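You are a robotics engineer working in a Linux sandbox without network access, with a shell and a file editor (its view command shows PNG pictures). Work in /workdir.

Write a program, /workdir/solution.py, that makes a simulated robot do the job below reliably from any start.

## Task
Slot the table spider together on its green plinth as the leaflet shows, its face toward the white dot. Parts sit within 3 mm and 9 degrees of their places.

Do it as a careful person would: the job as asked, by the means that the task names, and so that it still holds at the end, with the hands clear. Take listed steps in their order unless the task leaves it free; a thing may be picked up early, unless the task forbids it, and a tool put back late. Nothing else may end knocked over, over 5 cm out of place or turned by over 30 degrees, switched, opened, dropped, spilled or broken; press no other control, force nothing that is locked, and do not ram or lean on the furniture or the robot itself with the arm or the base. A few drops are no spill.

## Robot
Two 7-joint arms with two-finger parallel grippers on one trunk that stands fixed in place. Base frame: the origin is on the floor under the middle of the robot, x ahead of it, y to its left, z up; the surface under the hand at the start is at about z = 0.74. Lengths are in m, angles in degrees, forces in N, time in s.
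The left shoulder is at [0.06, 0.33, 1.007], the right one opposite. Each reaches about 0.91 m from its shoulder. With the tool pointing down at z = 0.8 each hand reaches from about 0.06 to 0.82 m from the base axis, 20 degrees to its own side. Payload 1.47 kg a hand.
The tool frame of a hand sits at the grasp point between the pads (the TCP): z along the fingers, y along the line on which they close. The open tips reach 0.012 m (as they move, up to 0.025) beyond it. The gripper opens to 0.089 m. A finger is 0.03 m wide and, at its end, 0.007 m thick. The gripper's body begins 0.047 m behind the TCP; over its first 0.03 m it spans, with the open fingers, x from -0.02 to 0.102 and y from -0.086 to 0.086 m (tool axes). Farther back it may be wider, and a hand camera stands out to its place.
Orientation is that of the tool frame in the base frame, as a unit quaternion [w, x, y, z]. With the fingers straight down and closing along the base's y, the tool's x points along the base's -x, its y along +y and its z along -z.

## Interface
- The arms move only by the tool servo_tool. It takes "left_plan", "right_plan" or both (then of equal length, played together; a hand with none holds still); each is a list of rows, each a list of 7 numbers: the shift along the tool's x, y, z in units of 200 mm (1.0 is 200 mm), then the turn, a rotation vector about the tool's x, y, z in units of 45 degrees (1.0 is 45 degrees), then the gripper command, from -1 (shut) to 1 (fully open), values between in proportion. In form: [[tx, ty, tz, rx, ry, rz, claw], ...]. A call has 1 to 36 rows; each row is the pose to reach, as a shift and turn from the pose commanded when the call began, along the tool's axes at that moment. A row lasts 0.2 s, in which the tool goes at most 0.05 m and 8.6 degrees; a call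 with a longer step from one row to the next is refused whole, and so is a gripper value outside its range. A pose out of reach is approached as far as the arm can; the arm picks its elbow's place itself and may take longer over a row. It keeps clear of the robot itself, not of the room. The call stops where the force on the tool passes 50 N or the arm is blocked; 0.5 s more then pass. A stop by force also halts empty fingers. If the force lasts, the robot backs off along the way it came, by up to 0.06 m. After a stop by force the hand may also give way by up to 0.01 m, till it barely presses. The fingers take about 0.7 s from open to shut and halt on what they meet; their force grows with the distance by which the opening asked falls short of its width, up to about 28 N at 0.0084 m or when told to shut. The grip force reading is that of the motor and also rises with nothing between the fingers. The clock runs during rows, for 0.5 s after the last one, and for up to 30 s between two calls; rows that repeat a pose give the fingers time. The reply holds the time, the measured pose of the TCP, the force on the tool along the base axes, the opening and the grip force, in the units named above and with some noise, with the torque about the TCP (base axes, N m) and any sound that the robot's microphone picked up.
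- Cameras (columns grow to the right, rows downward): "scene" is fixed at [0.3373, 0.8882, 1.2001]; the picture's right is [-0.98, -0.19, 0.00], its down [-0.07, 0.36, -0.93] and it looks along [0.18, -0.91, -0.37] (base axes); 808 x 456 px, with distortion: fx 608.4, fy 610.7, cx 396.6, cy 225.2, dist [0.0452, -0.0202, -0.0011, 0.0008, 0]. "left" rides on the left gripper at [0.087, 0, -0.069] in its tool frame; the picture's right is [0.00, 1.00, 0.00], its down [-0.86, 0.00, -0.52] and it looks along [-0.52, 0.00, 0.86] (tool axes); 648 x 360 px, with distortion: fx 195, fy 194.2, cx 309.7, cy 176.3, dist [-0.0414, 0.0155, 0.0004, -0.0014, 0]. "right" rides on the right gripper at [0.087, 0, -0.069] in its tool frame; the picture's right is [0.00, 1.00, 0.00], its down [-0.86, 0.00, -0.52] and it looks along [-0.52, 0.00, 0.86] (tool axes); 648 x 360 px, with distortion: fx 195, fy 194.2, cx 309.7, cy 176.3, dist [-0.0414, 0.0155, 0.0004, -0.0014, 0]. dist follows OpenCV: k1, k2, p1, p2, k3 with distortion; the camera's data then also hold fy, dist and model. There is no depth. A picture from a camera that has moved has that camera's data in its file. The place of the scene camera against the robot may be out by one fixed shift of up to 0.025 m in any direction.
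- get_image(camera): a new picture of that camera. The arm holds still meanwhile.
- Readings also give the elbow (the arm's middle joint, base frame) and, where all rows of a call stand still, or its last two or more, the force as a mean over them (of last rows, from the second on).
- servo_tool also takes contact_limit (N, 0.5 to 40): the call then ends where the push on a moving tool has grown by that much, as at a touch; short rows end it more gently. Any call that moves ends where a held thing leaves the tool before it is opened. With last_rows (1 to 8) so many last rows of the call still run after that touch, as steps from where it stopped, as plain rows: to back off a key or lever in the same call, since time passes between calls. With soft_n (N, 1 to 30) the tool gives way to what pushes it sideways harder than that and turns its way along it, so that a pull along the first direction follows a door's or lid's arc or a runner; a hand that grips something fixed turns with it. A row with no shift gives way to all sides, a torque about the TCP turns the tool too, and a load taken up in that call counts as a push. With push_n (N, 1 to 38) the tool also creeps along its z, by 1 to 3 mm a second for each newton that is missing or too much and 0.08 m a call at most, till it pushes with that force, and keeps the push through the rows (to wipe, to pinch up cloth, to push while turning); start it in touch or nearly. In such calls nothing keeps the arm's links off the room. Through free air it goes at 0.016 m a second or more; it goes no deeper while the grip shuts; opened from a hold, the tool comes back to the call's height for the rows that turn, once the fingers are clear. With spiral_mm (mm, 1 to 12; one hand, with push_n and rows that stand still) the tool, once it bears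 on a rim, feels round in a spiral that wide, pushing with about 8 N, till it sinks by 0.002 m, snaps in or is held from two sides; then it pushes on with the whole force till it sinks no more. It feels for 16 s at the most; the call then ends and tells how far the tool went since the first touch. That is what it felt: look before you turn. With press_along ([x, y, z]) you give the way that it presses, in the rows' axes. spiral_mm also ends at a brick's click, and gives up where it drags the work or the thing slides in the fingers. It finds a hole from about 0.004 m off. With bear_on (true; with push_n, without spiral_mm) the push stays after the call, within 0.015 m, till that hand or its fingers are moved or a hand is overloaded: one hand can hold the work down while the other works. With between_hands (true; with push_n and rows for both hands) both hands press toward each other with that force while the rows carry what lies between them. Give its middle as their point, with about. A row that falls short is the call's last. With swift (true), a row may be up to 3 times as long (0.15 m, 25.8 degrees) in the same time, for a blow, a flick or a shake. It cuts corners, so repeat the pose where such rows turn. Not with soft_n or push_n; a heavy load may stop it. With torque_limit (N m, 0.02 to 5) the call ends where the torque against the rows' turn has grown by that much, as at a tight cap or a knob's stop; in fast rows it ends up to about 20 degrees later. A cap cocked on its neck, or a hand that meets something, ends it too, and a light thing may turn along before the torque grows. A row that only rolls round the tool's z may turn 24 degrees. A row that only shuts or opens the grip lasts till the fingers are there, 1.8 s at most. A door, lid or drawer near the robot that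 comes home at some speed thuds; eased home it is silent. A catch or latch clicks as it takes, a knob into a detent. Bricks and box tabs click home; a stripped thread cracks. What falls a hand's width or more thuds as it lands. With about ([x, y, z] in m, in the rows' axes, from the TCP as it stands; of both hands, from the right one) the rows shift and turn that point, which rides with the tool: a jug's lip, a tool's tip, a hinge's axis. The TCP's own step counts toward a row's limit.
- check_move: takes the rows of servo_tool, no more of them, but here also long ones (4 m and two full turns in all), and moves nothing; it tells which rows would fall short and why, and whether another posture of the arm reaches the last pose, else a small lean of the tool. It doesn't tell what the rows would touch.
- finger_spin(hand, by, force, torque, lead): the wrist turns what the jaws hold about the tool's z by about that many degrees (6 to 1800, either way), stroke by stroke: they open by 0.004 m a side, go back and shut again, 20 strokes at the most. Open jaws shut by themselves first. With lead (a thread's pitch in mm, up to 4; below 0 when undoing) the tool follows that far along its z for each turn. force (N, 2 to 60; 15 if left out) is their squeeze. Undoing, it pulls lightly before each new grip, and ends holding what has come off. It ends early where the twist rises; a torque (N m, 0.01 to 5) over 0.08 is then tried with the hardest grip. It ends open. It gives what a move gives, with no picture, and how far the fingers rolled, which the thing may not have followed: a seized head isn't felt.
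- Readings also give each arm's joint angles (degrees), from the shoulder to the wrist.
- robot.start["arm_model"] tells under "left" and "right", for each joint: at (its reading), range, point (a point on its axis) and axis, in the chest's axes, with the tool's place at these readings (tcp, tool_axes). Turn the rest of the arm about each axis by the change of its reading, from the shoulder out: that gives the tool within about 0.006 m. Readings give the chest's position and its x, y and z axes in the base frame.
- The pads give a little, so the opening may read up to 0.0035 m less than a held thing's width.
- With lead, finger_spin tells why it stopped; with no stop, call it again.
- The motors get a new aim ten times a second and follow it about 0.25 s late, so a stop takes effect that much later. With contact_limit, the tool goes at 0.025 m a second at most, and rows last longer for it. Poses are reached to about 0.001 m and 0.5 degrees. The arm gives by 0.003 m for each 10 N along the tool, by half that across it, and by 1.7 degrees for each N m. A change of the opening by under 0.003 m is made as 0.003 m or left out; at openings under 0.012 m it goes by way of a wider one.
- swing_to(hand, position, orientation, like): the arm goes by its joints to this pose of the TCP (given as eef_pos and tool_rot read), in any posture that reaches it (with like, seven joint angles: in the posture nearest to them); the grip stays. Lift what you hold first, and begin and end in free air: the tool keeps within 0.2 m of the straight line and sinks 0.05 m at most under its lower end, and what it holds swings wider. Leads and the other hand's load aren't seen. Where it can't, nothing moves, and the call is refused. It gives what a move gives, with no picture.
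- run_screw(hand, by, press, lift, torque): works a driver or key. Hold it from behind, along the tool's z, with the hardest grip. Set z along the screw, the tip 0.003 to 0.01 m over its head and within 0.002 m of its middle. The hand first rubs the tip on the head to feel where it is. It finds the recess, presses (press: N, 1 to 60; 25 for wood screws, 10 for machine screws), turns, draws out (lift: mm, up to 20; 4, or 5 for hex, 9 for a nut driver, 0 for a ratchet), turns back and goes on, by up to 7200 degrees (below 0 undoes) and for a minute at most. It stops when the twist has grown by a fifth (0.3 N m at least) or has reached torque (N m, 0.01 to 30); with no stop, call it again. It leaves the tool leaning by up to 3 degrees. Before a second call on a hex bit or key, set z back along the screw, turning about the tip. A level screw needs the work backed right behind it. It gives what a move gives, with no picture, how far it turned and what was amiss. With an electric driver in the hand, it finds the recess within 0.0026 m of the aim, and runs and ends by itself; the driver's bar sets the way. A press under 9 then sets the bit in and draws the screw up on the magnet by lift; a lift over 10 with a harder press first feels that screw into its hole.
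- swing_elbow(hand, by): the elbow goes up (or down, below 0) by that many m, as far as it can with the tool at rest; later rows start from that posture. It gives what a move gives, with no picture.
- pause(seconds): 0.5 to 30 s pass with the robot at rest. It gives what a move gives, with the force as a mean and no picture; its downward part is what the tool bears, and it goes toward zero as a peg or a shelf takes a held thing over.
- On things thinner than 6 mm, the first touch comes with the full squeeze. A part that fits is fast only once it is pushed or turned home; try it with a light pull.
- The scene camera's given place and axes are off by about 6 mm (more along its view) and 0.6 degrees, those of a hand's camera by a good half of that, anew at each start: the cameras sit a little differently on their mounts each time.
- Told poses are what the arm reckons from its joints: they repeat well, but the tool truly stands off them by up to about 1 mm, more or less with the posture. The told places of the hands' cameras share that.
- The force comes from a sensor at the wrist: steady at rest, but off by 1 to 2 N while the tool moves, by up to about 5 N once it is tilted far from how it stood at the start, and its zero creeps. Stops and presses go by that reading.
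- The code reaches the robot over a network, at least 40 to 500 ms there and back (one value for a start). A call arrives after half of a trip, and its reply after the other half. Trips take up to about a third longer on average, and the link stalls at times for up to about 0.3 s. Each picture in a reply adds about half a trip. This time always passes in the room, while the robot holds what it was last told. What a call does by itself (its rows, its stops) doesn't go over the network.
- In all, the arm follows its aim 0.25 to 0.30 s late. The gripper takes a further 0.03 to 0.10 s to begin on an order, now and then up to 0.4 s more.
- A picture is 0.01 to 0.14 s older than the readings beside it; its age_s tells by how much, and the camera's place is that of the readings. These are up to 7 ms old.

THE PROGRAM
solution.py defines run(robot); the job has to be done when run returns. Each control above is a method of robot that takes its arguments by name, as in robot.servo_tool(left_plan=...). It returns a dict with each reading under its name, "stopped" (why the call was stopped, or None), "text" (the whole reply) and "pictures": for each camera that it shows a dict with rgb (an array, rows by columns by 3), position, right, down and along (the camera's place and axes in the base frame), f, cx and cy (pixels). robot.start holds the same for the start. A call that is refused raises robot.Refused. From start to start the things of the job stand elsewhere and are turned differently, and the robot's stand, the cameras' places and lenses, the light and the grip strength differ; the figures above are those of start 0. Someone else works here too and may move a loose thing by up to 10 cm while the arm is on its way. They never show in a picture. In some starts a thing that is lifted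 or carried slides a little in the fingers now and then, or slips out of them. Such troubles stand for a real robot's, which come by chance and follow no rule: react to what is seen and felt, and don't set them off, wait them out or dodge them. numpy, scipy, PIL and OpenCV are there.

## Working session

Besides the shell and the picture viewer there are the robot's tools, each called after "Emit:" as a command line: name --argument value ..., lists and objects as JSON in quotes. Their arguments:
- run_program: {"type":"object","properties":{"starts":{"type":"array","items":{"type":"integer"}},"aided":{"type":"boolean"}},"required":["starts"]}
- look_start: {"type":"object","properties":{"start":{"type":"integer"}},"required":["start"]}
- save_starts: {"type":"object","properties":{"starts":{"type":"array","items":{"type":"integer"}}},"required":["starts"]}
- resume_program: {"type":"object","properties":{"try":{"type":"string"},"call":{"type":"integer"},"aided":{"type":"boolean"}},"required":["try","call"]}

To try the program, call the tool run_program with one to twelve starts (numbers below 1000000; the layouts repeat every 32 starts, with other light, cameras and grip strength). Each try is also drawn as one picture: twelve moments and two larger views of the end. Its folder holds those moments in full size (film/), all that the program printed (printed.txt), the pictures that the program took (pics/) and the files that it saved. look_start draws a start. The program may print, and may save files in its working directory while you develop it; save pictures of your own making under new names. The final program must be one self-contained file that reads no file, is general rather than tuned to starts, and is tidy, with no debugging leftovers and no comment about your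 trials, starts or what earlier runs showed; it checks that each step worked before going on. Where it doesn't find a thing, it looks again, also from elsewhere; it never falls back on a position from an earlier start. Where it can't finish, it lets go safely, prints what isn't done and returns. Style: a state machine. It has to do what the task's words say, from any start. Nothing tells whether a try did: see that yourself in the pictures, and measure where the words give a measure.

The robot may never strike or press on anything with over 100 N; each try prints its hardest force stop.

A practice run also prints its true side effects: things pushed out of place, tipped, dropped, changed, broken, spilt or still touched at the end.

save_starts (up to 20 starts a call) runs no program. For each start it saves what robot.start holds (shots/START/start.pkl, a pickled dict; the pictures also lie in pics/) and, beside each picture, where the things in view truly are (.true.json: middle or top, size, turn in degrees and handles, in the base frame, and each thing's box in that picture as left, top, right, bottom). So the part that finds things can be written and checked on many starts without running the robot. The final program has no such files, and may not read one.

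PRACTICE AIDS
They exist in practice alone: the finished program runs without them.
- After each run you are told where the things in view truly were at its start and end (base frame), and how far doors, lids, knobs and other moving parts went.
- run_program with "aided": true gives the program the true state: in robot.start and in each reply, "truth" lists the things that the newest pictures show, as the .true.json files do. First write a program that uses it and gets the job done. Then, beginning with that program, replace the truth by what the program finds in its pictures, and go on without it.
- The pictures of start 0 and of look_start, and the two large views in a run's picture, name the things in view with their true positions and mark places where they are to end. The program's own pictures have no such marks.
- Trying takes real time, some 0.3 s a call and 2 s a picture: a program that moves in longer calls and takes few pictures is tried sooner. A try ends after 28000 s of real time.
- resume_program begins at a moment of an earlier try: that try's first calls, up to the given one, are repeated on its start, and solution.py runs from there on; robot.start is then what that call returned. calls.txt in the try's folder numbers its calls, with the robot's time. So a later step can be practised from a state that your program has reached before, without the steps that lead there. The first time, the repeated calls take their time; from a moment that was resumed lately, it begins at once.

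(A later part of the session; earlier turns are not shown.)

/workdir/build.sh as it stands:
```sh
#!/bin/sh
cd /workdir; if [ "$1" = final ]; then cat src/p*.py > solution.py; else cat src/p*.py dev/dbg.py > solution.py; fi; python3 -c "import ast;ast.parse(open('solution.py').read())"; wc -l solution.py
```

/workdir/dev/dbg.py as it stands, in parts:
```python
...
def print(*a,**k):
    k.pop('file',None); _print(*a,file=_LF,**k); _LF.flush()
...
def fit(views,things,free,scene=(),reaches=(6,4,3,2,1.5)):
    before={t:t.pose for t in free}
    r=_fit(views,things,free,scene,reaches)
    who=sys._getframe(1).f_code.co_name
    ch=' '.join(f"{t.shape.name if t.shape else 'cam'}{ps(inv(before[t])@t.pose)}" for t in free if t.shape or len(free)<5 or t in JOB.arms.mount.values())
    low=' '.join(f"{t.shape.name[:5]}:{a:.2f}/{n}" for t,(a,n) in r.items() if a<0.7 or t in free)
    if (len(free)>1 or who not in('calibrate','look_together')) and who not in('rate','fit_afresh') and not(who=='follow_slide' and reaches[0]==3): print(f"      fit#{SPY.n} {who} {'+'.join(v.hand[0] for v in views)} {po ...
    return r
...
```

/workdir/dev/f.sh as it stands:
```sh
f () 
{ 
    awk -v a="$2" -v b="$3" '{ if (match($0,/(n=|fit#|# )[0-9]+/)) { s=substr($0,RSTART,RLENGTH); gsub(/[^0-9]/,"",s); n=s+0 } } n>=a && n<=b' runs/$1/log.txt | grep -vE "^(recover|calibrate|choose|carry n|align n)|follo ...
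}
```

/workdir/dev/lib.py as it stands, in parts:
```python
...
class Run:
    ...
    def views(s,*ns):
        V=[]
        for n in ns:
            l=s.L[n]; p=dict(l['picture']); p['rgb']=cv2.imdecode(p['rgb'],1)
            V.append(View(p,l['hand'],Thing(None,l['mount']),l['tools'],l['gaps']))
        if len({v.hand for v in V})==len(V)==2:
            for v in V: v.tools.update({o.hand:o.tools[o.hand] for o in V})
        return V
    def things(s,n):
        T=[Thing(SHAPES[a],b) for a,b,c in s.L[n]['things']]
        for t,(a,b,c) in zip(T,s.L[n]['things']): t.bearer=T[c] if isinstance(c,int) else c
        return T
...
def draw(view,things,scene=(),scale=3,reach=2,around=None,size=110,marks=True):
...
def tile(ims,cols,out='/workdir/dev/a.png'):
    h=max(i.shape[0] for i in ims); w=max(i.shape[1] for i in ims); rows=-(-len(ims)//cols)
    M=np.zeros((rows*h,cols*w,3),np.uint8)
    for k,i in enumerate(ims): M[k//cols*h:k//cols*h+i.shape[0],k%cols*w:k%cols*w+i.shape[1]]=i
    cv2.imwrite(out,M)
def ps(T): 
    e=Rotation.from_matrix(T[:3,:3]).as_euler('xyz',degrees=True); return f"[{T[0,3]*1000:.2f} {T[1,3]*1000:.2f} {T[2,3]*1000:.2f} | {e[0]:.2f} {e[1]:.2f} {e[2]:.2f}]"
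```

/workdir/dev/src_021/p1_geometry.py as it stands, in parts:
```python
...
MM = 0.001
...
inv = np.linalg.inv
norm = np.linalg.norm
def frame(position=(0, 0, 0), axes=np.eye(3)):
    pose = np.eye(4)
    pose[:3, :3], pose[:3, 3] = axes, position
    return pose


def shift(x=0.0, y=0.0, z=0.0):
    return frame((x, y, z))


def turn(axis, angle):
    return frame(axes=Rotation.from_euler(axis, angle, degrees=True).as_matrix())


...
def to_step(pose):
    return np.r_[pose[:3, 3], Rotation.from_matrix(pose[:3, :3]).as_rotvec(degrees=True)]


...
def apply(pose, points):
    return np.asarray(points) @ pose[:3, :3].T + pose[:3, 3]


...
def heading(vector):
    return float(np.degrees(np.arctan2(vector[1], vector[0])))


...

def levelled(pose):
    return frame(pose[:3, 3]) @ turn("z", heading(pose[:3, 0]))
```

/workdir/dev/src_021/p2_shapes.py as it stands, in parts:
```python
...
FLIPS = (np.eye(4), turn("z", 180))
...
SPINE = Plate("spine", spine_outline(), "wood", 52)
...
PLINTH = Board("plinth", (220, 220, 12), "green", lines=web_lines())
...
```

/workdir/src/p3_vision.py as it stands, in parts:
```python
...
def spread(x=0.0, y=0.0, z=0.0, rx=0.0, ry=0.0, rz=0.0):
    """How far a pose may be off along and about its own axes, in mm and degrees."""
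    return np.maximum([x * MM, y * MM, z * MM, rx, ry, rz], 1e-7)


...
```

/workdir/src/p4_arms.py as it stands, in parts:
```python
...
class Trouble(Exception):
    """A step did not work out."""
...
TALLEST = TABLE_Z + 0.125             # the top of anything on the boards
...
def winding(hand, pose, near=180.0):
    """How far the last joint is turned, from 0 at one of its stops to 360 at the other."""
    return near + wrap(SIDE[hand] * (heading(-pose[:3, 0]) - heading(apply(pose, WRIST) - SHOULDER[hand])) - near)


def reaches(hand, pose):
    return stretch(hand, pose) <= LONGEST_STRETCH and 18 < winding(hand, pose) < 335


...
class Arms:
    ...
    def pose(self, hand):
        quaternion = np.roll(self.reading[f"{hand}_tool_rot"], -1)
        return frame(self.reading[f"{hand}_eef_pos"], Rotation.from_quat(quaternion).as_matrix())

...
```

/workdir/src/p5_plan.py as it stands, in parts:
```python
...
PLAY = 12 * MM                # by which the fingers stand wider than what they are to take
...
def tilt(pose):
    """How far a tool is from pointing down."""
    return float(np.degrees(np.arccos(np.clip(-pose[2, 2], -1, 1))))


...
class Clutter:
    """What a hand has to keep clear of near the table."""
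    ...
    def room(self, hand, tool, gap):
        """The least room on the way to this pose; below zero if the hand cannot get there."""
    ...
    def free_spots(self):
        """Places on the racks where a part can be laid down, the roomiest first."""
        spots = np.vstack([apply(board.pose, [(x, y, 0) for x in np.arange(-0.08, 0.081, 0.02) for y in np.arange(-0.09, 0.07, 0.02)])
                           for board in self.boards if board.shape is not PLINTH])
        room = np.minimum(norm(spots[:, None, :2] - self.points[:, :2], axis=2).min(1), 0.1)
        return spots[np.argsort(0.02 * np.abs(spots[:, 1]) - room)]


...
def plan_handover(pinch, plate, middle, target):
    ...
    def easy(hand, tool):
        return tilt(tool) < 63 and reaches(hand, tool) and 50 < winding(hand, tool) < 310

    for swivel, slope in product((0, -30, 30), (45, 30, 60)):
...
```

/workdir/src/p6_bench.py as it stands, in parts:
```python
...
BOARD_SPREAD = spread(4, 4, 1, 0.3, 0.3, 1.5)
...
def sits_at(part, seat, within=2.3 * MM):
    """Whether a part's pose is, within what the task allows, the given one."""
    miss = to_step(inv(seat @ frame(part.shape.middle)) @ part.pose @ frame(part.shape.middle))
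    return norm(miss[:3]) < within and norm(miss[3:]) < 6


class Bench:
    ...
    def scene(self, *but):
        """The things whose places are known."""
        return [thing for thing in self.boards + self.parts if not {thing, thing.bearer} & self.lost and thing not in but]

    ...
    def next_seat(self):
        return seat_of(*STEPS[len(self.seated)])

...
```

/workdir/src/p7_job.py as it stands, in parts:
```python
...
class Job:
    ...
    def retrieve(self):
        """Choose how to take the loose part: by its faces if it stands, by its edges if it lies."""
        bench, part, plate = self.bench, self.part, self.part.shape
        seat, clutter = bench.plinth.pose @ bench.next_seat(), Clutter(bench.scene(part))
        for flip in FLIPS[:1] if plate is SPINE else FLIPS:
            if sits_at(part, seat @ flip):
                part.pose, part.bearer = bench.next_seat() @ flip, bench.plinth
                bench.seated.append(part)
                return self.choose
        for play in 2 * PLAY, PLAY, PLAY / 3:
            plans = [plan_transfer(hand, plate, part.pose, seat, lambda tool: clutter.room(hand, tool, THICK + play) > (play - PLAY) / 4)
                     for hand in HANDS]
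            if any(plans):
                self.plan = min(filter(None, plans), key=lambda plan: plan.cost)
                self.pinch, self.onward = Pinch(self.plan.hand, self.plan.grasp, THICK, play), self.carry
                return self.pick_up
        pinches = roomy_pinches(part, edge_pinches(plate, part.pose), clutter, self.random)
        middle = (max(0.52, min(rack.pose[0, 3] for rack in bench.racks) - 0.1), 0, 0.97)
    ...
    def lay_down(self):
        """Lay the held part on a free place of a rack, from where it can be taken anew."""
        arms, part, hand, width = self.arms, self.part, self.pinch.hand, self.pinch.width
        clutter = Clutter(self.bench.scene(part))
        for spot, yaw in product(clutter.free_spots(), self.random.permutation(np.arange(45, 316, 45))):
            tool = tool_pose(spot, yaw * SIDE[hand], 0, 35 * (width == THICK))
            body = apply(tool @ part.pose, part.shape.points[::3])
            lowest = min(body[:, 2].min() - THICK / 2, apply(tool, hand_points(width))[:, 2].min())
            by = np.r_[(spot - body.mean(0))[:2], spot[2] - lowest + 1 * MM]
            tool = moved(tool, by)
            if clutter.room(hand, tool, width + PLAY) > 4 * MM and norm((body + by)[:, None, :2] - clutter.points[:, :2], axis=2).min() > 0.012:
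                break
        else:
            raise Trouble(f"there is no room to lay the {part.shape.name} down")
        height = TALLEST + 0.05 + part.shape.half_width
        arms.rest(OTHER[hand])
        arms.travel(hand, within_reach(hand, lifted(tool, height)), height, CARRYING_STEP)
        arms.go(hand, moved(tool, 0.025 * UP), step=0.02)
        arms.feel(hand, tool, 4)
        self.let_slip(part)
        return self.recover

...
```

```bash
cd /workdir; . dev/f.sh; f 024_start8 170 192 | cut -c1-260; f 024_start8 212 222 | cut -c1-260; cat dev/lib.py; cat dev/sm.sh
```

```text
 fit#172 track r 0.90 large:0.69/87 plinth[-0.0 0.1 0.1 | -0.0 0.0 -0.0]
 fit#172 align r+l 0.92 mediu:0.92/115 medium disc[0.3 0.0 -1.7 | -0.0 -0.0 -0.0]
seat n=172 t=306.5 medium disc 
 HELD [-0.5 -0.4 64.3 | 180.0 0.0 -0.0] [(array([-1.1, 0.9, -1.3]), 1)]
 @ 173 [-0.4 0.1 0.8] [ 0.4 -0. 0. ] F [ 1.16 -1.28 3.89]
release n=173 t=313.3 medium disc 
verify n=175 t=317.5 medium disc 
 fit#177 track r 0.91 plinth[-0.1 0.1 -0.5 | -0.0 0.0 -0.0]
 fit#177 sits_right r+l 0.92 mediu:0.93/104 plinth[-0.0 0.0 0.0 | 0.0 -0.0 0.0]  medium disc[-0.1 0.2 -3.9 | 0.3 -0.6 -0.1]
verify: the medium disc does not sit right
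search n=181 t=332.9 medium disc 
 fit#191 track l+l+l+l+l 0.89 plinth[0.3 -0.5 0.3 | 0.1 0.2 0.1]
retrieve n=191 t=349.0 medium disc ('[559.4 -129.3 787.7 | 0.2 0.3 -97.1]', [('medium body disc', [0.559, -0.13, 0.817], -97.0, 0)]) 
pick n=191 t=349.0 small disc right cost 0.0 
 fit#214 track r 0.95 plinth[-0.0 0.1 0.1 | -0.0 0.0 0.0]
 fit#214 align r+l 0.82 small:0.82/74 small disc[0.4 -0.0 -0.1 | -0.0 0.0 -0.0]
seat n=214 t=408.9 small disc 
 HELD [-0.2 -0.3 52.6 | 179.8 0.4 0.1] [(array([-1.3, 0.8, -1.1]), 0)]
 @ 215 [-0.2 0.5 0.3] [ 0.1 -0.1 0.1] F [ 0.78 -1.42 2.69]
release n=215 t=415.1 small disc 
verify n=217 t=418.9 small disc 
 fit#219 track r 0.94 plinth[0.2 0.1 -0.2 | -0.0 0.3 0.0]
 fit#219 sits_right r+l 0.92 small:0.96/74 plinth[-0.0 -0.0 0.0 | -0.0 -0.0 -0.0]  small disc[-0.1 -0.0 -3.5 | 0.2 -0.3 -0.1]
verify: the small disc does not sit right
import glob,pickle,sys,json
for _f in sorted(glob.glob('/workdir/src/p*.py')): exec(compile(open(_f).read(),_f,'exec'))
np.set_printoptions(precision=4,suppress=True,linewidth=170)
SHAPES={s.name:s for s in (SPINE,SMALL,MEDIUM,LARGE,FACE,SHORT,LONG,PLINTH,DISC_RACK,LEG_RACK)}
def reading_tools(r):
    return ({h:frame(r[h+'_eef_pos'],Rotation.from_quat(np.roll(r[h+'_tool_rot'],-1)).as_matrix()) for h in ('left','right')},{h:r[h+'_finger_gap'] for h in ('left','right')})
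class Run:
    def __init__(s,k):
        a,b=str(k).split(':'); s.dir=f'/workdir/runs/{int(a):03d}_start{b}'; s.L={l['n']:l for l in pickle.load(open(s.dir+'/views.pkl','rb'))}
    def views(s,*ns):
        V=[]
        for n in ns:
            l=s.L[n]; p=dict(l['picture']); p['rgb']=cv2.imdecode(p['rgb'],1)
            V.append(View(p,l['hand'],Thing(None,l['mount']),l['tools'],l['gaps']))
        if len({v.hand for v in V})==len(V)==2:
            for v in V: v.tools.update({o.hand:o.tools[o.hand] for o in V})
        return V
    def things(s,n):
        T=[Thing(SHAPES[a],b) for a,b,c in s.L[n]['things']]
        for t,(a,b,c) in zip(T,s.L[n]['things']): t.bearer=T[c] if isinstance(c,int) else c
        return T
    def truth(s,n): return [(t['name'],t.get('centre'),t.get('yaw'),t.get('tilt')) for t in s.L[n]['truth'] or []]
def draw(view,things,scene=(),scale=3,reach=2,around=None,size=110,marks=True):
    im=cv2.resize(view.image[:,:,::-1].clip(0,255).astype(np.uint8),None,fx=scale,fy=scale,interpolation=cv2.INTER_CUBIC)
    for t in things if marks else []:
        m=match_edges(view,t,scene,reach)
        if not len(m.points): continue
        px=view.project(apply(view.place_of(t),m.points)); ms=m.misses()
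        for p,w,e in zip(px,m.weights,ms):
            c=(0,0,255) if w==0 else (0,255,255) if abs(e)>0.8 else (255,255,0)
            cv2.circle(im,tuple(np.round(((p+0.5)*scale-0.5)*4).astype(int)),3,c,-1,cv2.LINE_AA,2)
    if around is not None:
        c=view.project(apply(view.place_of(around),np.array([[0,0,getattr(around.shape,'height',0)/2]])))[0]
        im=cv2.getRectSubPix(im,(size*scale,size*scale),tuple((c*scale).round().astype(float)))
    return np.ascontiguousarray(im[::-1,::-1])
def tile(ims,cols,out='/workdir/dev/a.png'):
    h=max(i.shape[0] for i in ims); w=max(i.shape[1] for i in ims); rows=-(-len(ims)//cols)
    M=np.zeros((rows*h,cols*w,3),np.uint8)
    for k,i in enumerate(ims): M[k//cols*h:k//cols*h+i.shape[0],k%cols*w:k%cols*w+i.shape[1]]=i
    cv2.imwrite(out,M)
def ps(T): 
    e=Rotation.from_matrix(T[:3,:3]).as_euler('xyz',degrees=True); return f"[{T[0,3]*1000:.2f} {T[1,3]*1000:.2f} {T[2,3]*1000:.2f} | {e[0]:.2f} {e[1]:.2f} {e[2]:.2f}]"
#!/bin/bash
# sm.sh N [lines per run]
for d in $(ls -d /workdir/runs/$(printf %03d $1)_*); do echo "== $(basename $d)"; grep -v '^      ' $d/log.txt | grep -E '^[a-z_]+: |Traceback|Error|^drag|TROUBLES|Not in|^DROP|^retrieve|^pick_up|^nudge' | grep -v 'forced drop' | sed -E "s/; the commanded pose.*//; s/ t=[0-9.]*//; s/  */ /g; s/ mounts.*//; s/the (left|right) hand did not arrive: stopped in row ([0-9]+) \(.*\): the held thing left the tool/SLIP \1 row \2/; s/, \[\('[a-z ]*',/ true/; s/array//; s/ \[[-0-9. ]*\|[-0-9. ]*\] tilt/ tilt/" | cut -c1-150 | awk -v m=${2:-14} '{k=$1" "$2" "$3" "$4" "$5; if(k==last){n++} else {if(n>0&&c<m)print "   (x" n+1 ")"; n=0; if(c++<m||$1=="TROUBLES")print}; last=k}'; done
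```

```bash
cd /workdir; cat > dev/v1.py <<'E'
exec(open('/workdir/dev/lib.py').read())
ims=[]
for k,n in (('24:8',177),('24:8',219)):
    R=Run(k); V=R.views(n-1,n); T=R.things(n)
    pl=T[0]; grp=[t for t in T if t.bearer is pl]
    part=min(grp[1:],key=lambda t:t.pose[0,3])
    fit([V[0]],[pl]+grp,{pl:BOARD_SPREAD},T)
    fit([V[1]],[pl]+grp,{V[1].slack:spread(2,2,2,.5,.5,.5)},T)
    ims+=[draw(v,[part],T,scale=5,around=part,size=90) for v in V]
    seat=part.pose
    print(fit(V,[pl]+grp,{pl:BOARD_SPREAD,V[1].slack:spread(1,1,1,.3,.3,.3),part:spread(1,1,4,2,3,2)},T)[part],ps(inv(seat)@part.pose))
    ims+=[draw(v,[part],T,scale=5,around=part,size=90) for v in V[1:]]
    part.pose=seat
    print(fit(V,[part],{part:spread(.5,.5,.5,1,1,1)},T,(2,1.5))[part],ps(inv(seat)@part.pose))
tile(ims,3)
E
python3 dev/v1.py
```

```text
(0.9423076923076923, 104) [-0.13 0.25 -3.73 | 0.36 -0.60 -0.13]
(0.8942307692307693, 104) [-0.03 0.04 -0.07 | 0.15 -0.06 -0.14]
(0.9864864864864865, 74) [-0.12 -0.06 -3.61 | 0.17 -0.36 -0.16]
(0.9864864864864865, 74) [-0.03 -0.05 -0.06 | 0.12 -0.05 -0.15]
```

View /workdir/dev/a.png

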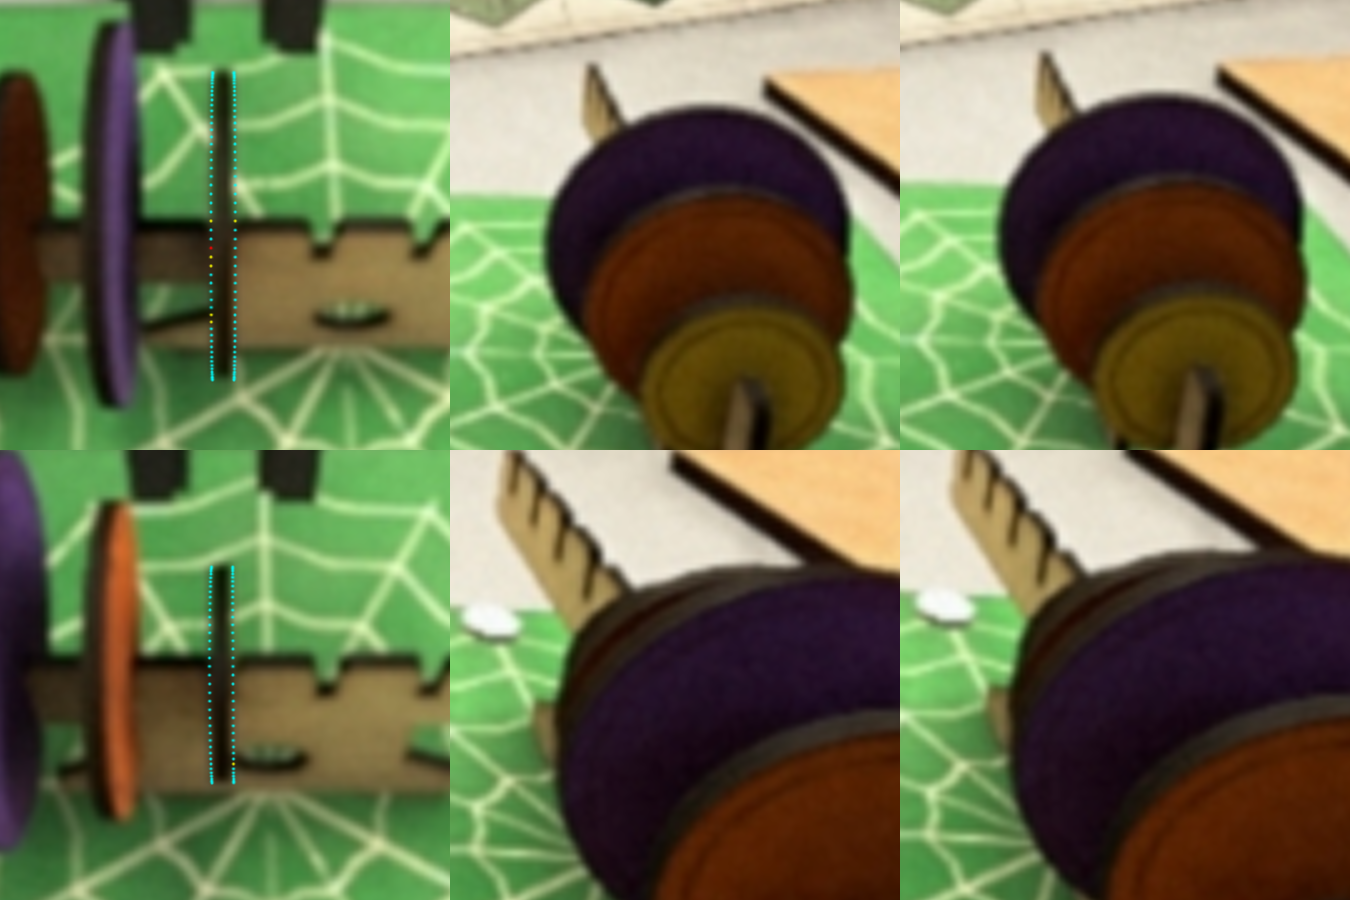

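```bash
cd /workdir; ls runs | tr '\n' ' '; python3 - <<'E'
import re
def sub(f,a,b,n=1):
    s=open(f).read(); assert s.count(a)>=1,(f,a); open(f,'w').write(s.replace(a,b) if n==0 else s.replace(a,b,n))
sub('src/p6_bench.py','''    """Whether a part's pose is, within what the task allows, the given one."""
    miss = to_step(inv(seat @ frame(part.shape.middle)) @ part.pose @ frame(part.shape.middle))
''','''    """Whether a part's pose is, within what the task allows, the given one. It cannot truly be lower than that."""
    miss = to_step(inv(seat @ frame(part.shape.middle)) @ part.pose @ frame(part.shape.middle))
    miss[2] -= np.clip(miss[2], -5 * MM, 0)
''')
sub('src/p7_job.py','''        for flip in FLIPS[:1] if plate is SPINE else FLIPS:
            if sits_at(part, seat @ flip):
                part.pose, part.bearer = bench.next_seat() @ flip, bench.plinth
                bench.seated.append(part)
                return self.choose
''','''        if any(sits_at(part, seat @ flip) for flip in FLIPS):
            part.pose, part.bearer = bench.next_seat(), bench.plinth
            bench.seated.append(part)
            return self.choose
''')
sub('src/p1_geometry.py','''def levelled(pose):
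    return frame(pose[:3, 3]) @ turn("z", heading(pose[:3, 0]))


''','')
E
grep -n levelled src/*.py dev/*.py | head; cat dev/mc.py
```

```text
002_start1 004_start0 005_start0 006_start2 007_start2 008_start2 009_start2 010_start2 011_start2 012_start2 013_start2 014_start0 014_start3 014_start5 014_start8 015_start1 015_start10 015_start11 015_start12 015_start4 015_start6 015_start7 015_start9 016_start10 016_start4 016_start9 017_start1 017_start10 017_start13 017_start4 018_start3 018_start7 019_start3 019_start7 020_start1 020_start2 020_start6 020_start9 021_start11 021_start14 021_start15 021_start2 021_start4 021_start8 022_start15 022_start2 023_start11 023_start14 023_start15 023_start8 024_start11 024_start8 # how often can a dropped part be planned for?
exec(open('/workdir/dev/lib.py').read())
import time,collections
rng=np.random.default_rng(int(sys.argv[1])); N=int(sys.argv[2])
class R: start={f'{h}_{k}':v for h in HANDS for k,v in (('eef_pos',[.4,0,1]),('tool_rot',[0,0,1,0]),('finger_gap',0))}
def world():
    J=Job(R); B=J.bench; B.lost=set(); x=rng.uniform(.54,.68); y=rng.uniform(-.08,.07)
    B.racks[0].pose=frame((x,y-.28,.753))@turn('z',-90+rng.normal()*3); B.racks[1].pose=frame((x,y+.275,.753))@turn('z',-90+rng.normal()*3)
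    B.plinth.pose=frame((min(x+rng.uniform(0,.05),.62),y,.752))@turn('z',rng.normal()*4)
    k=rng.integers(11)
    for i in range(k+1):
        part=min(B.waiting(STEPS[i][0]),key=B.rank)
        if i<k: part.pose,part.bearer=B.next_seat(),B.plinth; B.seated.append(part)
    a=part.place(); b=B.plinth.pose@B.next_seat(); part.bearer=None; J.part=part; C=Clutter(B.scene(part)); P=part.shape
    u=np.clip(rng.uniform(-.4,1.4),0,1); flat=rng.random()<.6
    for _ in range(300):
        c=(1-u)*a[:3,3]+u*b[:3,3]+np.r_[rng.normal(size=2)*.045,0]
        pose=frame((*c[:2],0))@turn('z',(heading((a if u<.5 else b)[:3,0])+rng.normal()*25))@(turn('x',90*rng.choice([-1,1]))@turn('y',rng.normal()*40*P.round)@frame(-P.middle) if flat else np.eye(4))
        pts=apply(pose,np.vstack([P.points,P.inside])); g=ground_height(pts,B.boards)
        pose=moved(pose,UP*((g-pts[:,2]).max()+flat*THICK/2)); pts=apply(pose,np.vstack([P.points[::2],P.inside[::3]]))
        if flat and (g==g.max()).mean()<.6: continue
        if norm(pts[:,None]-C.points,axis=2).min()>.0045: part.pose=pose; return J,k,flat,u
    return world()
if __name__=='__main__':
  cnt=collections.Counter()
  for i in range(N):
    J,k,flat,u=world(); t0=time.time(); rel=apply(inv(J.bench.plinth.pose)@J.part.pose,J.part.shape.middle)
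    try: st=J.retrieve(); res=st.__name__+('>'+J.onward.__name__ if st.__name__=='pick_up' else '')
    except Trouble as e: res='NONE'
    cnt[('flat' if flat else 'up',res)]+=1
    if res=='NONE' or 'lay' in res: print(i,k,J.part.shape.name,'flat' if flat else 'up',res,np.round(rel*1000),f'{time.time()-t0:.0f}s',flush=True)
  print(sorted(cnt.items()))
```

```bash
cd /workdir; python3 - <<'E'
def sub(f,a,b,n=1):
    s=open(f).read(); assert s.count(a)>=1,(f,a); open(f,'w').write(s.replace(a,b) if n==0 else s.replace(a,b,n))
sub('src/p5_plan.py','''        return tilt(tool) < 63 and reaches(hand, tool) and 50 < winding(hand, tool) < 310
''','''        return tilt(tool) < 63 and all(reaches(hand, pose) and 50 < winding(hand, pose) < 310 for pose in (tool, tool @ shift(z=-0.12)))
''')
sub('src/p5_plan.py','''        """Places on the racks where a part can be laid down, the roomiest first."""
        spots = np.vstack([apply(board.pose, [(x, y, 0) for x in np.arange(-0.08, 0.081, 0.02) for y in np.arange(-0.09, 0.07, 0.02)])
                           for board in self.boards if board.shape is not PLINTH])
''','''        """Places on the boards where a part can be laid down, the roomiest first."""
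        spots = np.vstack([apply(board.pose, [(x, y, 0) for x in np.arange(-0.08, 0.081, 0.02) for y in np.arange(-0.08, 0.07, 0.02)])
                           for board in self.boards])
''')
sub('src/p7_job.py','''        """Lay the held part on a free place of a rack, from where it can be taken anew."""
        arms, part, hand, width = self.arms, self.part, self.pinch.hand, self.pinch.width
        clutter = Clutter(self.bench.scene(part))
''','''        """Lay the held part on a free place of a board, from where it can be taken anew."""
        arms, part, hand, width = self.arms, self.part, self.pinch.hand, self.pinch.width
        clutter, ways = Clutter(self.bench.scene(part)), []
''')
sub('src/p7_job.py','''            if clutter.room(hand, tool, width + PLAY) > 4 * MM and norm((body + by)[:, None, :2] - clutter.points[:, :2], axis=2).min() > 0.012:
                break
        else:
            raise Trouble(f"there is no room to lay the {part.shape.name} down")
        height = TALLEST + 0.05 + part.shape.half_width
''','''            ways.append((min(clutter.room(hand, tool, width + PLAY), norm((body + by)[:, None, :2] - clutter.points[:, :2], axis=2).min() / 3), tool))
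            if ways[-1][0] > 4 * MM:
                break
        tool, height = max(ways, key=lambda way: way[0])[1], TALLEST + 0.05 + part.shape.half_width
''')
E
./build.sh; grep -n "fell short" -B12 runs/02[1-3]*/log.txt | grep -v fit# | cut -c1-220 | head -60
```

```text
1891 solution.py
runs/021_start11/log.txt-1267-retrieve n=466 t=1060.6 spine   ('[616.0 -87.7 753.9 | -65.2 0.1 7.1]', [('spider spine', [0.613, -0.055, 0.769], 7.0, 65)])  
runs/021_start11/log.txt-1268-pick_up n=466 t=1060.6 spine    right w25.0 play 12 [61.8 -22.9 59.5 | -90.0 0.0 0.0] tilt 25 then hand_over 
runs/021_start11/log.txt:1269:pick_up: the right hand did not arrive: it fell short
--
runs/021_start11/log.txt-1305-retrieve n=483 t=1110.8 spine   ('[615.7 -87.6 754.1 | -65.4 -0.1 6.9]', [('spider spine', [0.612, -0.055, 0.769], 7.0, 65)])  
runs/021_start11/log.txt-1306-pick_up n=483 t=1110.8 spine    right w25.0 play 12 [61.8 -22.9 59.5 | -90.0 0.0 0.0] tilt 25 then hand_over 
runs/021_start11/log.txt:1307:pick_up: the right hand did not arrive: it fell short
--
runs/021_start11/log.txt-1341-retrieve n=500 t=1160.5 spine   ('[616.0 -88.1 753.8 | -65.2 0.0 7.3]', [('spider spine', [0.613, -0.056, 0.769], 7.0, 65)])  
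runs/021_start11/log.txt-1342-pick_up n=500 t=1160.5 spine    right w25.0 play 12 [61.8 -22.9 59.5 | -90.0 0.0 0.0] tilt 25 then hand_over 
runs/021_start11/log.txt:1343:pick_up: the right hand did not arrive: it fell short
--
runs/021_start11/log.txt-1381-retrieve n=517 t=1210.5 spine   ('[615.9 -88.3 753.8 | -65.2 0.0 7.3]', [('spider spine', [0.613, -0.056, 0.769], 7.0, 65)])  
runs/021_start11/log.txt-1382-pick_up n=517 t=1210.5 spine    right w25.0 play 12 [57.3 -22.9 59.5 | -90.0 0.0 0.0] tilt 25 then hand_over 
runs/021_start11/log.txt:1383:pick_up: the right hand did not arrive: it fell short
--
runs/021_start11/log.txt-1417-retrieve n=534 t=1260.4 spine   ('[617.1 -89.6 753.9 | -65.3 0.1 8.1]', [('spider spine', [0.613, -0.057, 0.769], 8.0, 65)])  
runs/021_start11/log.txt-1418-pick_up n=534 t=1260.4 spine    right w23.7 play 12 [66.3 -22.9 58.9 | -90.0 0.0 0.0] tilt 25 then hand_over 
runs/021_start11/log.txt:1419:pick_up: the right hand did not arrive: it fell short
--
runs/021_start15/log.txt-166-retrieve n=96 t=223.8 spine   ('[691.2 -14.6 753.4 | 90.0 0.0 178.7]', [('spider spine', [0.691, 0.022, 0.754], 179.0, 90)])  
runs/021_start15/log.txt-167-pick_up n=96 t=223.8 spine    left w72.0 play 12 [18.5 15.9 36.0 | -90.0 0.0 -180.0] tilt 0 then hand_over 
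runs/021_start15/log.txt-169-      # 102 servo_tool left [673.3  22.5 766.4] [0.5, -0.2, 0.8] 0.084 stopped in row 12 (left hand): the force on the tool changed by as much as was asked; the commanded pose now l []
runs/021_start15/log.txt-170-hand_over n=105 t=261.9 spine     gap 0.0716
runs/021_start15/log.txt:171:hand_over: the right hand did not arrive: it fell short
runs/021_start15/log.txt-172-recover n=108 t=274.8 spine     
runs/021_start15/log.txt-173-calibrate n=110 t=279.8 spine     
runs/021_start15/log.txt-174-choose n=110 t=279.8      
runs/021_start15/log.txt-175-hand_over n=110 t=279.8 spine     gap 0.0716
runs/021_start15/log.txt:176:hand_over: the right hand did not arrive: it fell short
runs/021_start15/log.txt-177-recover n=112 t=286.0 spine     
runs/021_start15/log.txt-178-calibrate n=114 t=291.0 spine     
runs/021_start15/log.txt-179-choose n=114 t=291.0      
runs/021_start15/log.txt-180-hand_over n=114 t=291.0 spine     gap 0.0716
runs/021_start15/log.txt:181:hand_over: the right hand did not arrive: it fell short
runs/021_start15/log.txt-182-recover n=116 t=297.8 spine     
runs/021_start15/log.txt-183-calibrate n=119 t=304.6 spine     
runs/021_start15/log.txt-184-choose n=119 t=304.6      
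runs/021_start15/log.txt-185-hand_over n=119 t=304.6 spine     gap 0.0716
runs/021_start15/log.txt:186:hand_over: the right hand did not arrive: it fell short
--
runs/021_start8/log.txt-844-retrieve n=310 t=587.5 spine   ('[577.4 -127.7 761.1 | 76.1 -10.0 174.6]', [('spider spine', [0.582, -0.093, 0.769], 175.0, 76)])  
runs/021_start8/log.txt-845-pick_up n=310 t=587.5 spine    right w25.0 play 12 [57.3 22.9 59.5 | -90.0 0.0 -180.0] tilt 17 then hand_over 
runs/021_start8/log.txt:846:pick_up: the right hand did not arrive: it fell short
--
runs/021_start8/log.txt-1289-retrieve n=515 t=1221.3 spine   ('[649.3 -38.1 761.9 | 77.4 -9.5 -96.0]', [('spider spine', [0.614, -0.034, 0.769], -96.0, 77)])  
runs/021_start8/log.txt-1290-pick_up n=515 t=1221.3 spine    right w25.0 play 12 [60.2 22.9 59.5 | 90.0 0.0 0.0] tilt 16 then hand_over 
runs/021_start8/log.txt:1291:pick_up: the right hand did not arrive: it fell short
```

```bash
cd /workdir; grep -E "^(46[6-9]|47[0-3]) " runs/021_start11/joints.txt | cut -c1-420; echo; grep -E "^(31[0-6]) " runs/021_start8/joints.txt | cut -c1-420; sed -n 1267,1275p runs/021_start11/log.txt | cut -c1-250;  grep -E "^(10[5-9]) " runs/021_start15/joints.txt | cut -c1-420
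```

```text
467 servo_tool ['left_plan'] L [55.6, -43.6, -48.5, 134.5, -31.3, 79.3, -112.4] [0.4004, 0.3705, 0.9993] R [-5.3, -26.0, -1.2, 136.4, -0.7, 69.7, -141.3] [0.4001, -0.3699, 0.9994] ["left joints allow a turn about the tool's z of: [110.0, -320.0]"]
468 swing_to ['position', 'orientation', 'like'] L [-5.4, -26.1, -1.3, 136.4, -0.4, 69.8, -141.6] [0.3997, 0.3703, 1.0002] R [-5.3, -26.0, -1.2, 136.4, -0.7, 69.7, -141.3] [0.4, -0.37, 0.9994] []
469 servo_tool ['right_plan'] L [-5.2, -26.1, -1.4, 136.4, -0.5, 69.7, -141.5] [0.3998, 0.3701, 1.0002] R [10.4, 42.9, 10.2, 74.5, 20.4, 59.9, 0.8] [0.6744, -0.0495, 0.8779] ["right joints allow a turn about the tool's z of: [180.0, -200.0]"]
470 servo_tool ['right_plan'] L [-5.2, -26.1, -1.4, 136.4, -0.5, 69.7, -141.5] [0.3997, 0.3701, 1.0003] R [10.0, 46.2, 10.7, 76.1, 21.2, 55.1, -1.7] [0.6774, -0.0504, 0.8356] ["right joints allow a turn about the tool's z of: [190.0, -200.0]"]
471 servo_tool ['right_plan'] L [-5.2, -26.1, -1.4, 136.4, -0.5, 69.7, -141.5] [0.3995, 0.37, 1.0004] R [10.1, 45.9, 10.7, 76.7, 21.2, 54.6, -1.6] [0.6766, -0.0497, 0.8356] ["right joints allow a turn about the tool's z of: [190.0, -200.0]"]
472 servo_tool ['right_plan'] L [-5.2, -26.1, -1.4, 136.4, -0.5, 69.7, -141.5] [0.3999, 0.3701, 1.0002] R [9.7, 43.7, 10.0, 77.3, 20.3, 57.2, -0.9] [0.6725, -0.0623, 0.8505] ["right joints allow a turn about the tool's z of: [190.0, -200.0]"]
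473 servo_tool ['right_plan'] L [-5.2, -26.1, -1.4, 136.4, -0.5, 69.7, -141.5] [0.3999, 0.37, 1.0002] R [-5.8, -26.2, -0.7, 136.4, -0.2, 69.7, -141.4] [0.4, -0.3693, 1.0006] ["right joints allow a turn about the tool's z of: [360.0, -40.0]"]

311 servo_tool ['left_plan'] L [29.3, -31.1, -30.4, 136.4, -15.7, 71.5, -127.3] [0.3995, 0.3707, 0.9988] R [-5.5, -26.0, -1.1, 136.3, -0.5, 69.8, -141.3] [0.3999, -0.37, 1.0] ["left joints allow a turn about the tool's z of: [110.0, -360.0]"]
312 swing_to ['position', 'orientation', 'like'] L [-5.6, -26.1, -0.9, 136.4, -0.5, 69.7, -141.2] [0.3999, 0.37, 1.0] R [-5.5, -26.0, -1.1, 136.3, -0.5, 69.8, -141.3] [0.3998, -0.3701, 1.0] []
313 servo_tool ['right_plan'] L [-5.5, -26.1, -1.1, 136.4, -0.5, 69.7, -141.2] [0.3998, 0.3701, 1.0003] R [4.1, 20.2, 19.5, 106.9, 12.3, 56.3, 22.2] [0.5362, -0.0791, 0.8862] ["right joints allow a turn about the tool's z of: [160.0, -240.0]"]
314 servo_tool ['right_plan'] L [-5.5, -26.1, -1.1, 136.4, -0.5, 69.7, -141.2] [0.3997, 0.3701, 1.0003] R [4.6, 24.2, 19.2, 109.2, 12.3, 49.4, 20.6] [0.5397, -0.0779, 0.8423] ["right joints allow a turn about the tool's z of: [160.0, -240.0]"]
315 servo_tool ['right_plan'] L [-5.5, -26.1, -1.1, 136.4, -0.5, 69.7, -141.2] [0.3996, 0.3701, 1.0003] R [4.5, 24.8, 19.2, 108.3, 12.3, 50.5, 20.4] [0.5405, -0.078, 0.8423] ["right joints allow a turn about the tool's z of: [160.0, -240.0]"]
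316 servo_tool ['right_plan'] L [-5.5, -26.1, -1.1, 136.4, -0.5, 69.7, -141.2] [0.3999, 0.37, 1.0002] R [4.0, 23.0, 18.7, 106.6, 11.7, 55.6, 21.0] [0.5393, -0.0883, 0.8632] ["right joints allow a turn about the tool's z of: [160.0, -240.0]"]
retrieve n=466 t=1060.6 spine   ('[616.0 -87.7 753.9 | -65.2 0.1 7.1]', [('spider spine', [0.613, -0.055, 0.769], 7.0, 65)])  
pick_up n=466 t=1060.6 spine    right w25.0 play 12 [61.8 -22.9 59.5 | -90.0 0.0 0.0] tilt 25 then hand_over 
pick_up: the right hand did not arrive: it fell short
recover n=471 t=1089.8 spine     
calibrate n=473 t=1096.0 spine     
choose n=473 t=1096.0      
search n=473 t=1096.0 spine     
      fit#483 track l+l+l+l+l 0.72 plint:0.72/1369 plinth[0.1 0.1 -0.1 | 0.0 -0.0 0.0]
      fit#483 fit_afresh l+l+l+l+l 0.76 spine:0.76/2939 spine[-0.3 0.0 0.1 | -0.2 0.2 -0.0]
105 servo_tool ['left_plan', 'contact_limit'] L [22.2, 55.3, 7.8, 62.5, -7.4, 62.7, 29.0] [0.6733, 0.0228, 0.796] R [-5.3, -26.0, -1.1, 136.4, -0.7, 69.7, -141.2] [0.4, -0.37, 1.0] ["left joints allow a turn about the tool's z of: [220.0, -160.0]"]
106 servo_tool ['left_plan'] L [-6.7, 10.9, 34.7, 112.0, 17.9, 34.9, -136.5] [0.5827, 0.0278, 0.99] R [-5.3, -26.1, -1.1, 136.4, -0.7, 69.7, -141.2] [0.4, -0.37, 1.0] ["left joints allow a turn about the tool's z of: [40.0, -320.0]"]
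107 servo_tool ['left_plan'] L [-6.5, 11.9, 34.7, 113.3, 17.8, 32.7, -137.0] [0.5826, 0.0281, 0.9757] R [-5.3, -26.0, -1.1, 136.4, -0.7, 69.7, -141.2] [0.4, -0.37, 1.0] ["left joints allow a turn about the tool's z of: [90.0, -320.0]"]
108 servo_tool ['right_plan'] L [-6.4, 11.9, 34.6, 113.3, 17.8, 32.7, -136.9] [0.5828, 0.0278, 0.9755] R [-1.2, 66.4, 16.6, 19.8, 42.0, 124.3, -10.4] [0.6041, -0.1141, 1.041] ['right hand out of reach, approached as far as the arm can: row 17 (row 17: the arm is stretched; short by 0.008 m and 0.0 degrees)', "right joints allow a turn about the tool's z of: [190.0, -170.0]"]
109 servo_tool ['right_plan'] L [-6.4, 12.0, 34.6, 113.3, 17.8, 32.7, -136.9] [0.5827, 0.0277, 0.9755] R [-1.4, 66.1, 16.7, 20.2, 41.8, 124.0, -10.7] [0.6048, -0.1149, 1.0409] ['right hand out of reach, approached as far as the arm can: row 1 (row 1: the arm is stretched; short by 0.012 m and 0.0 degrees)', "right joints allow a turn about the tool's z of: [190.0, -170.0]"]
```

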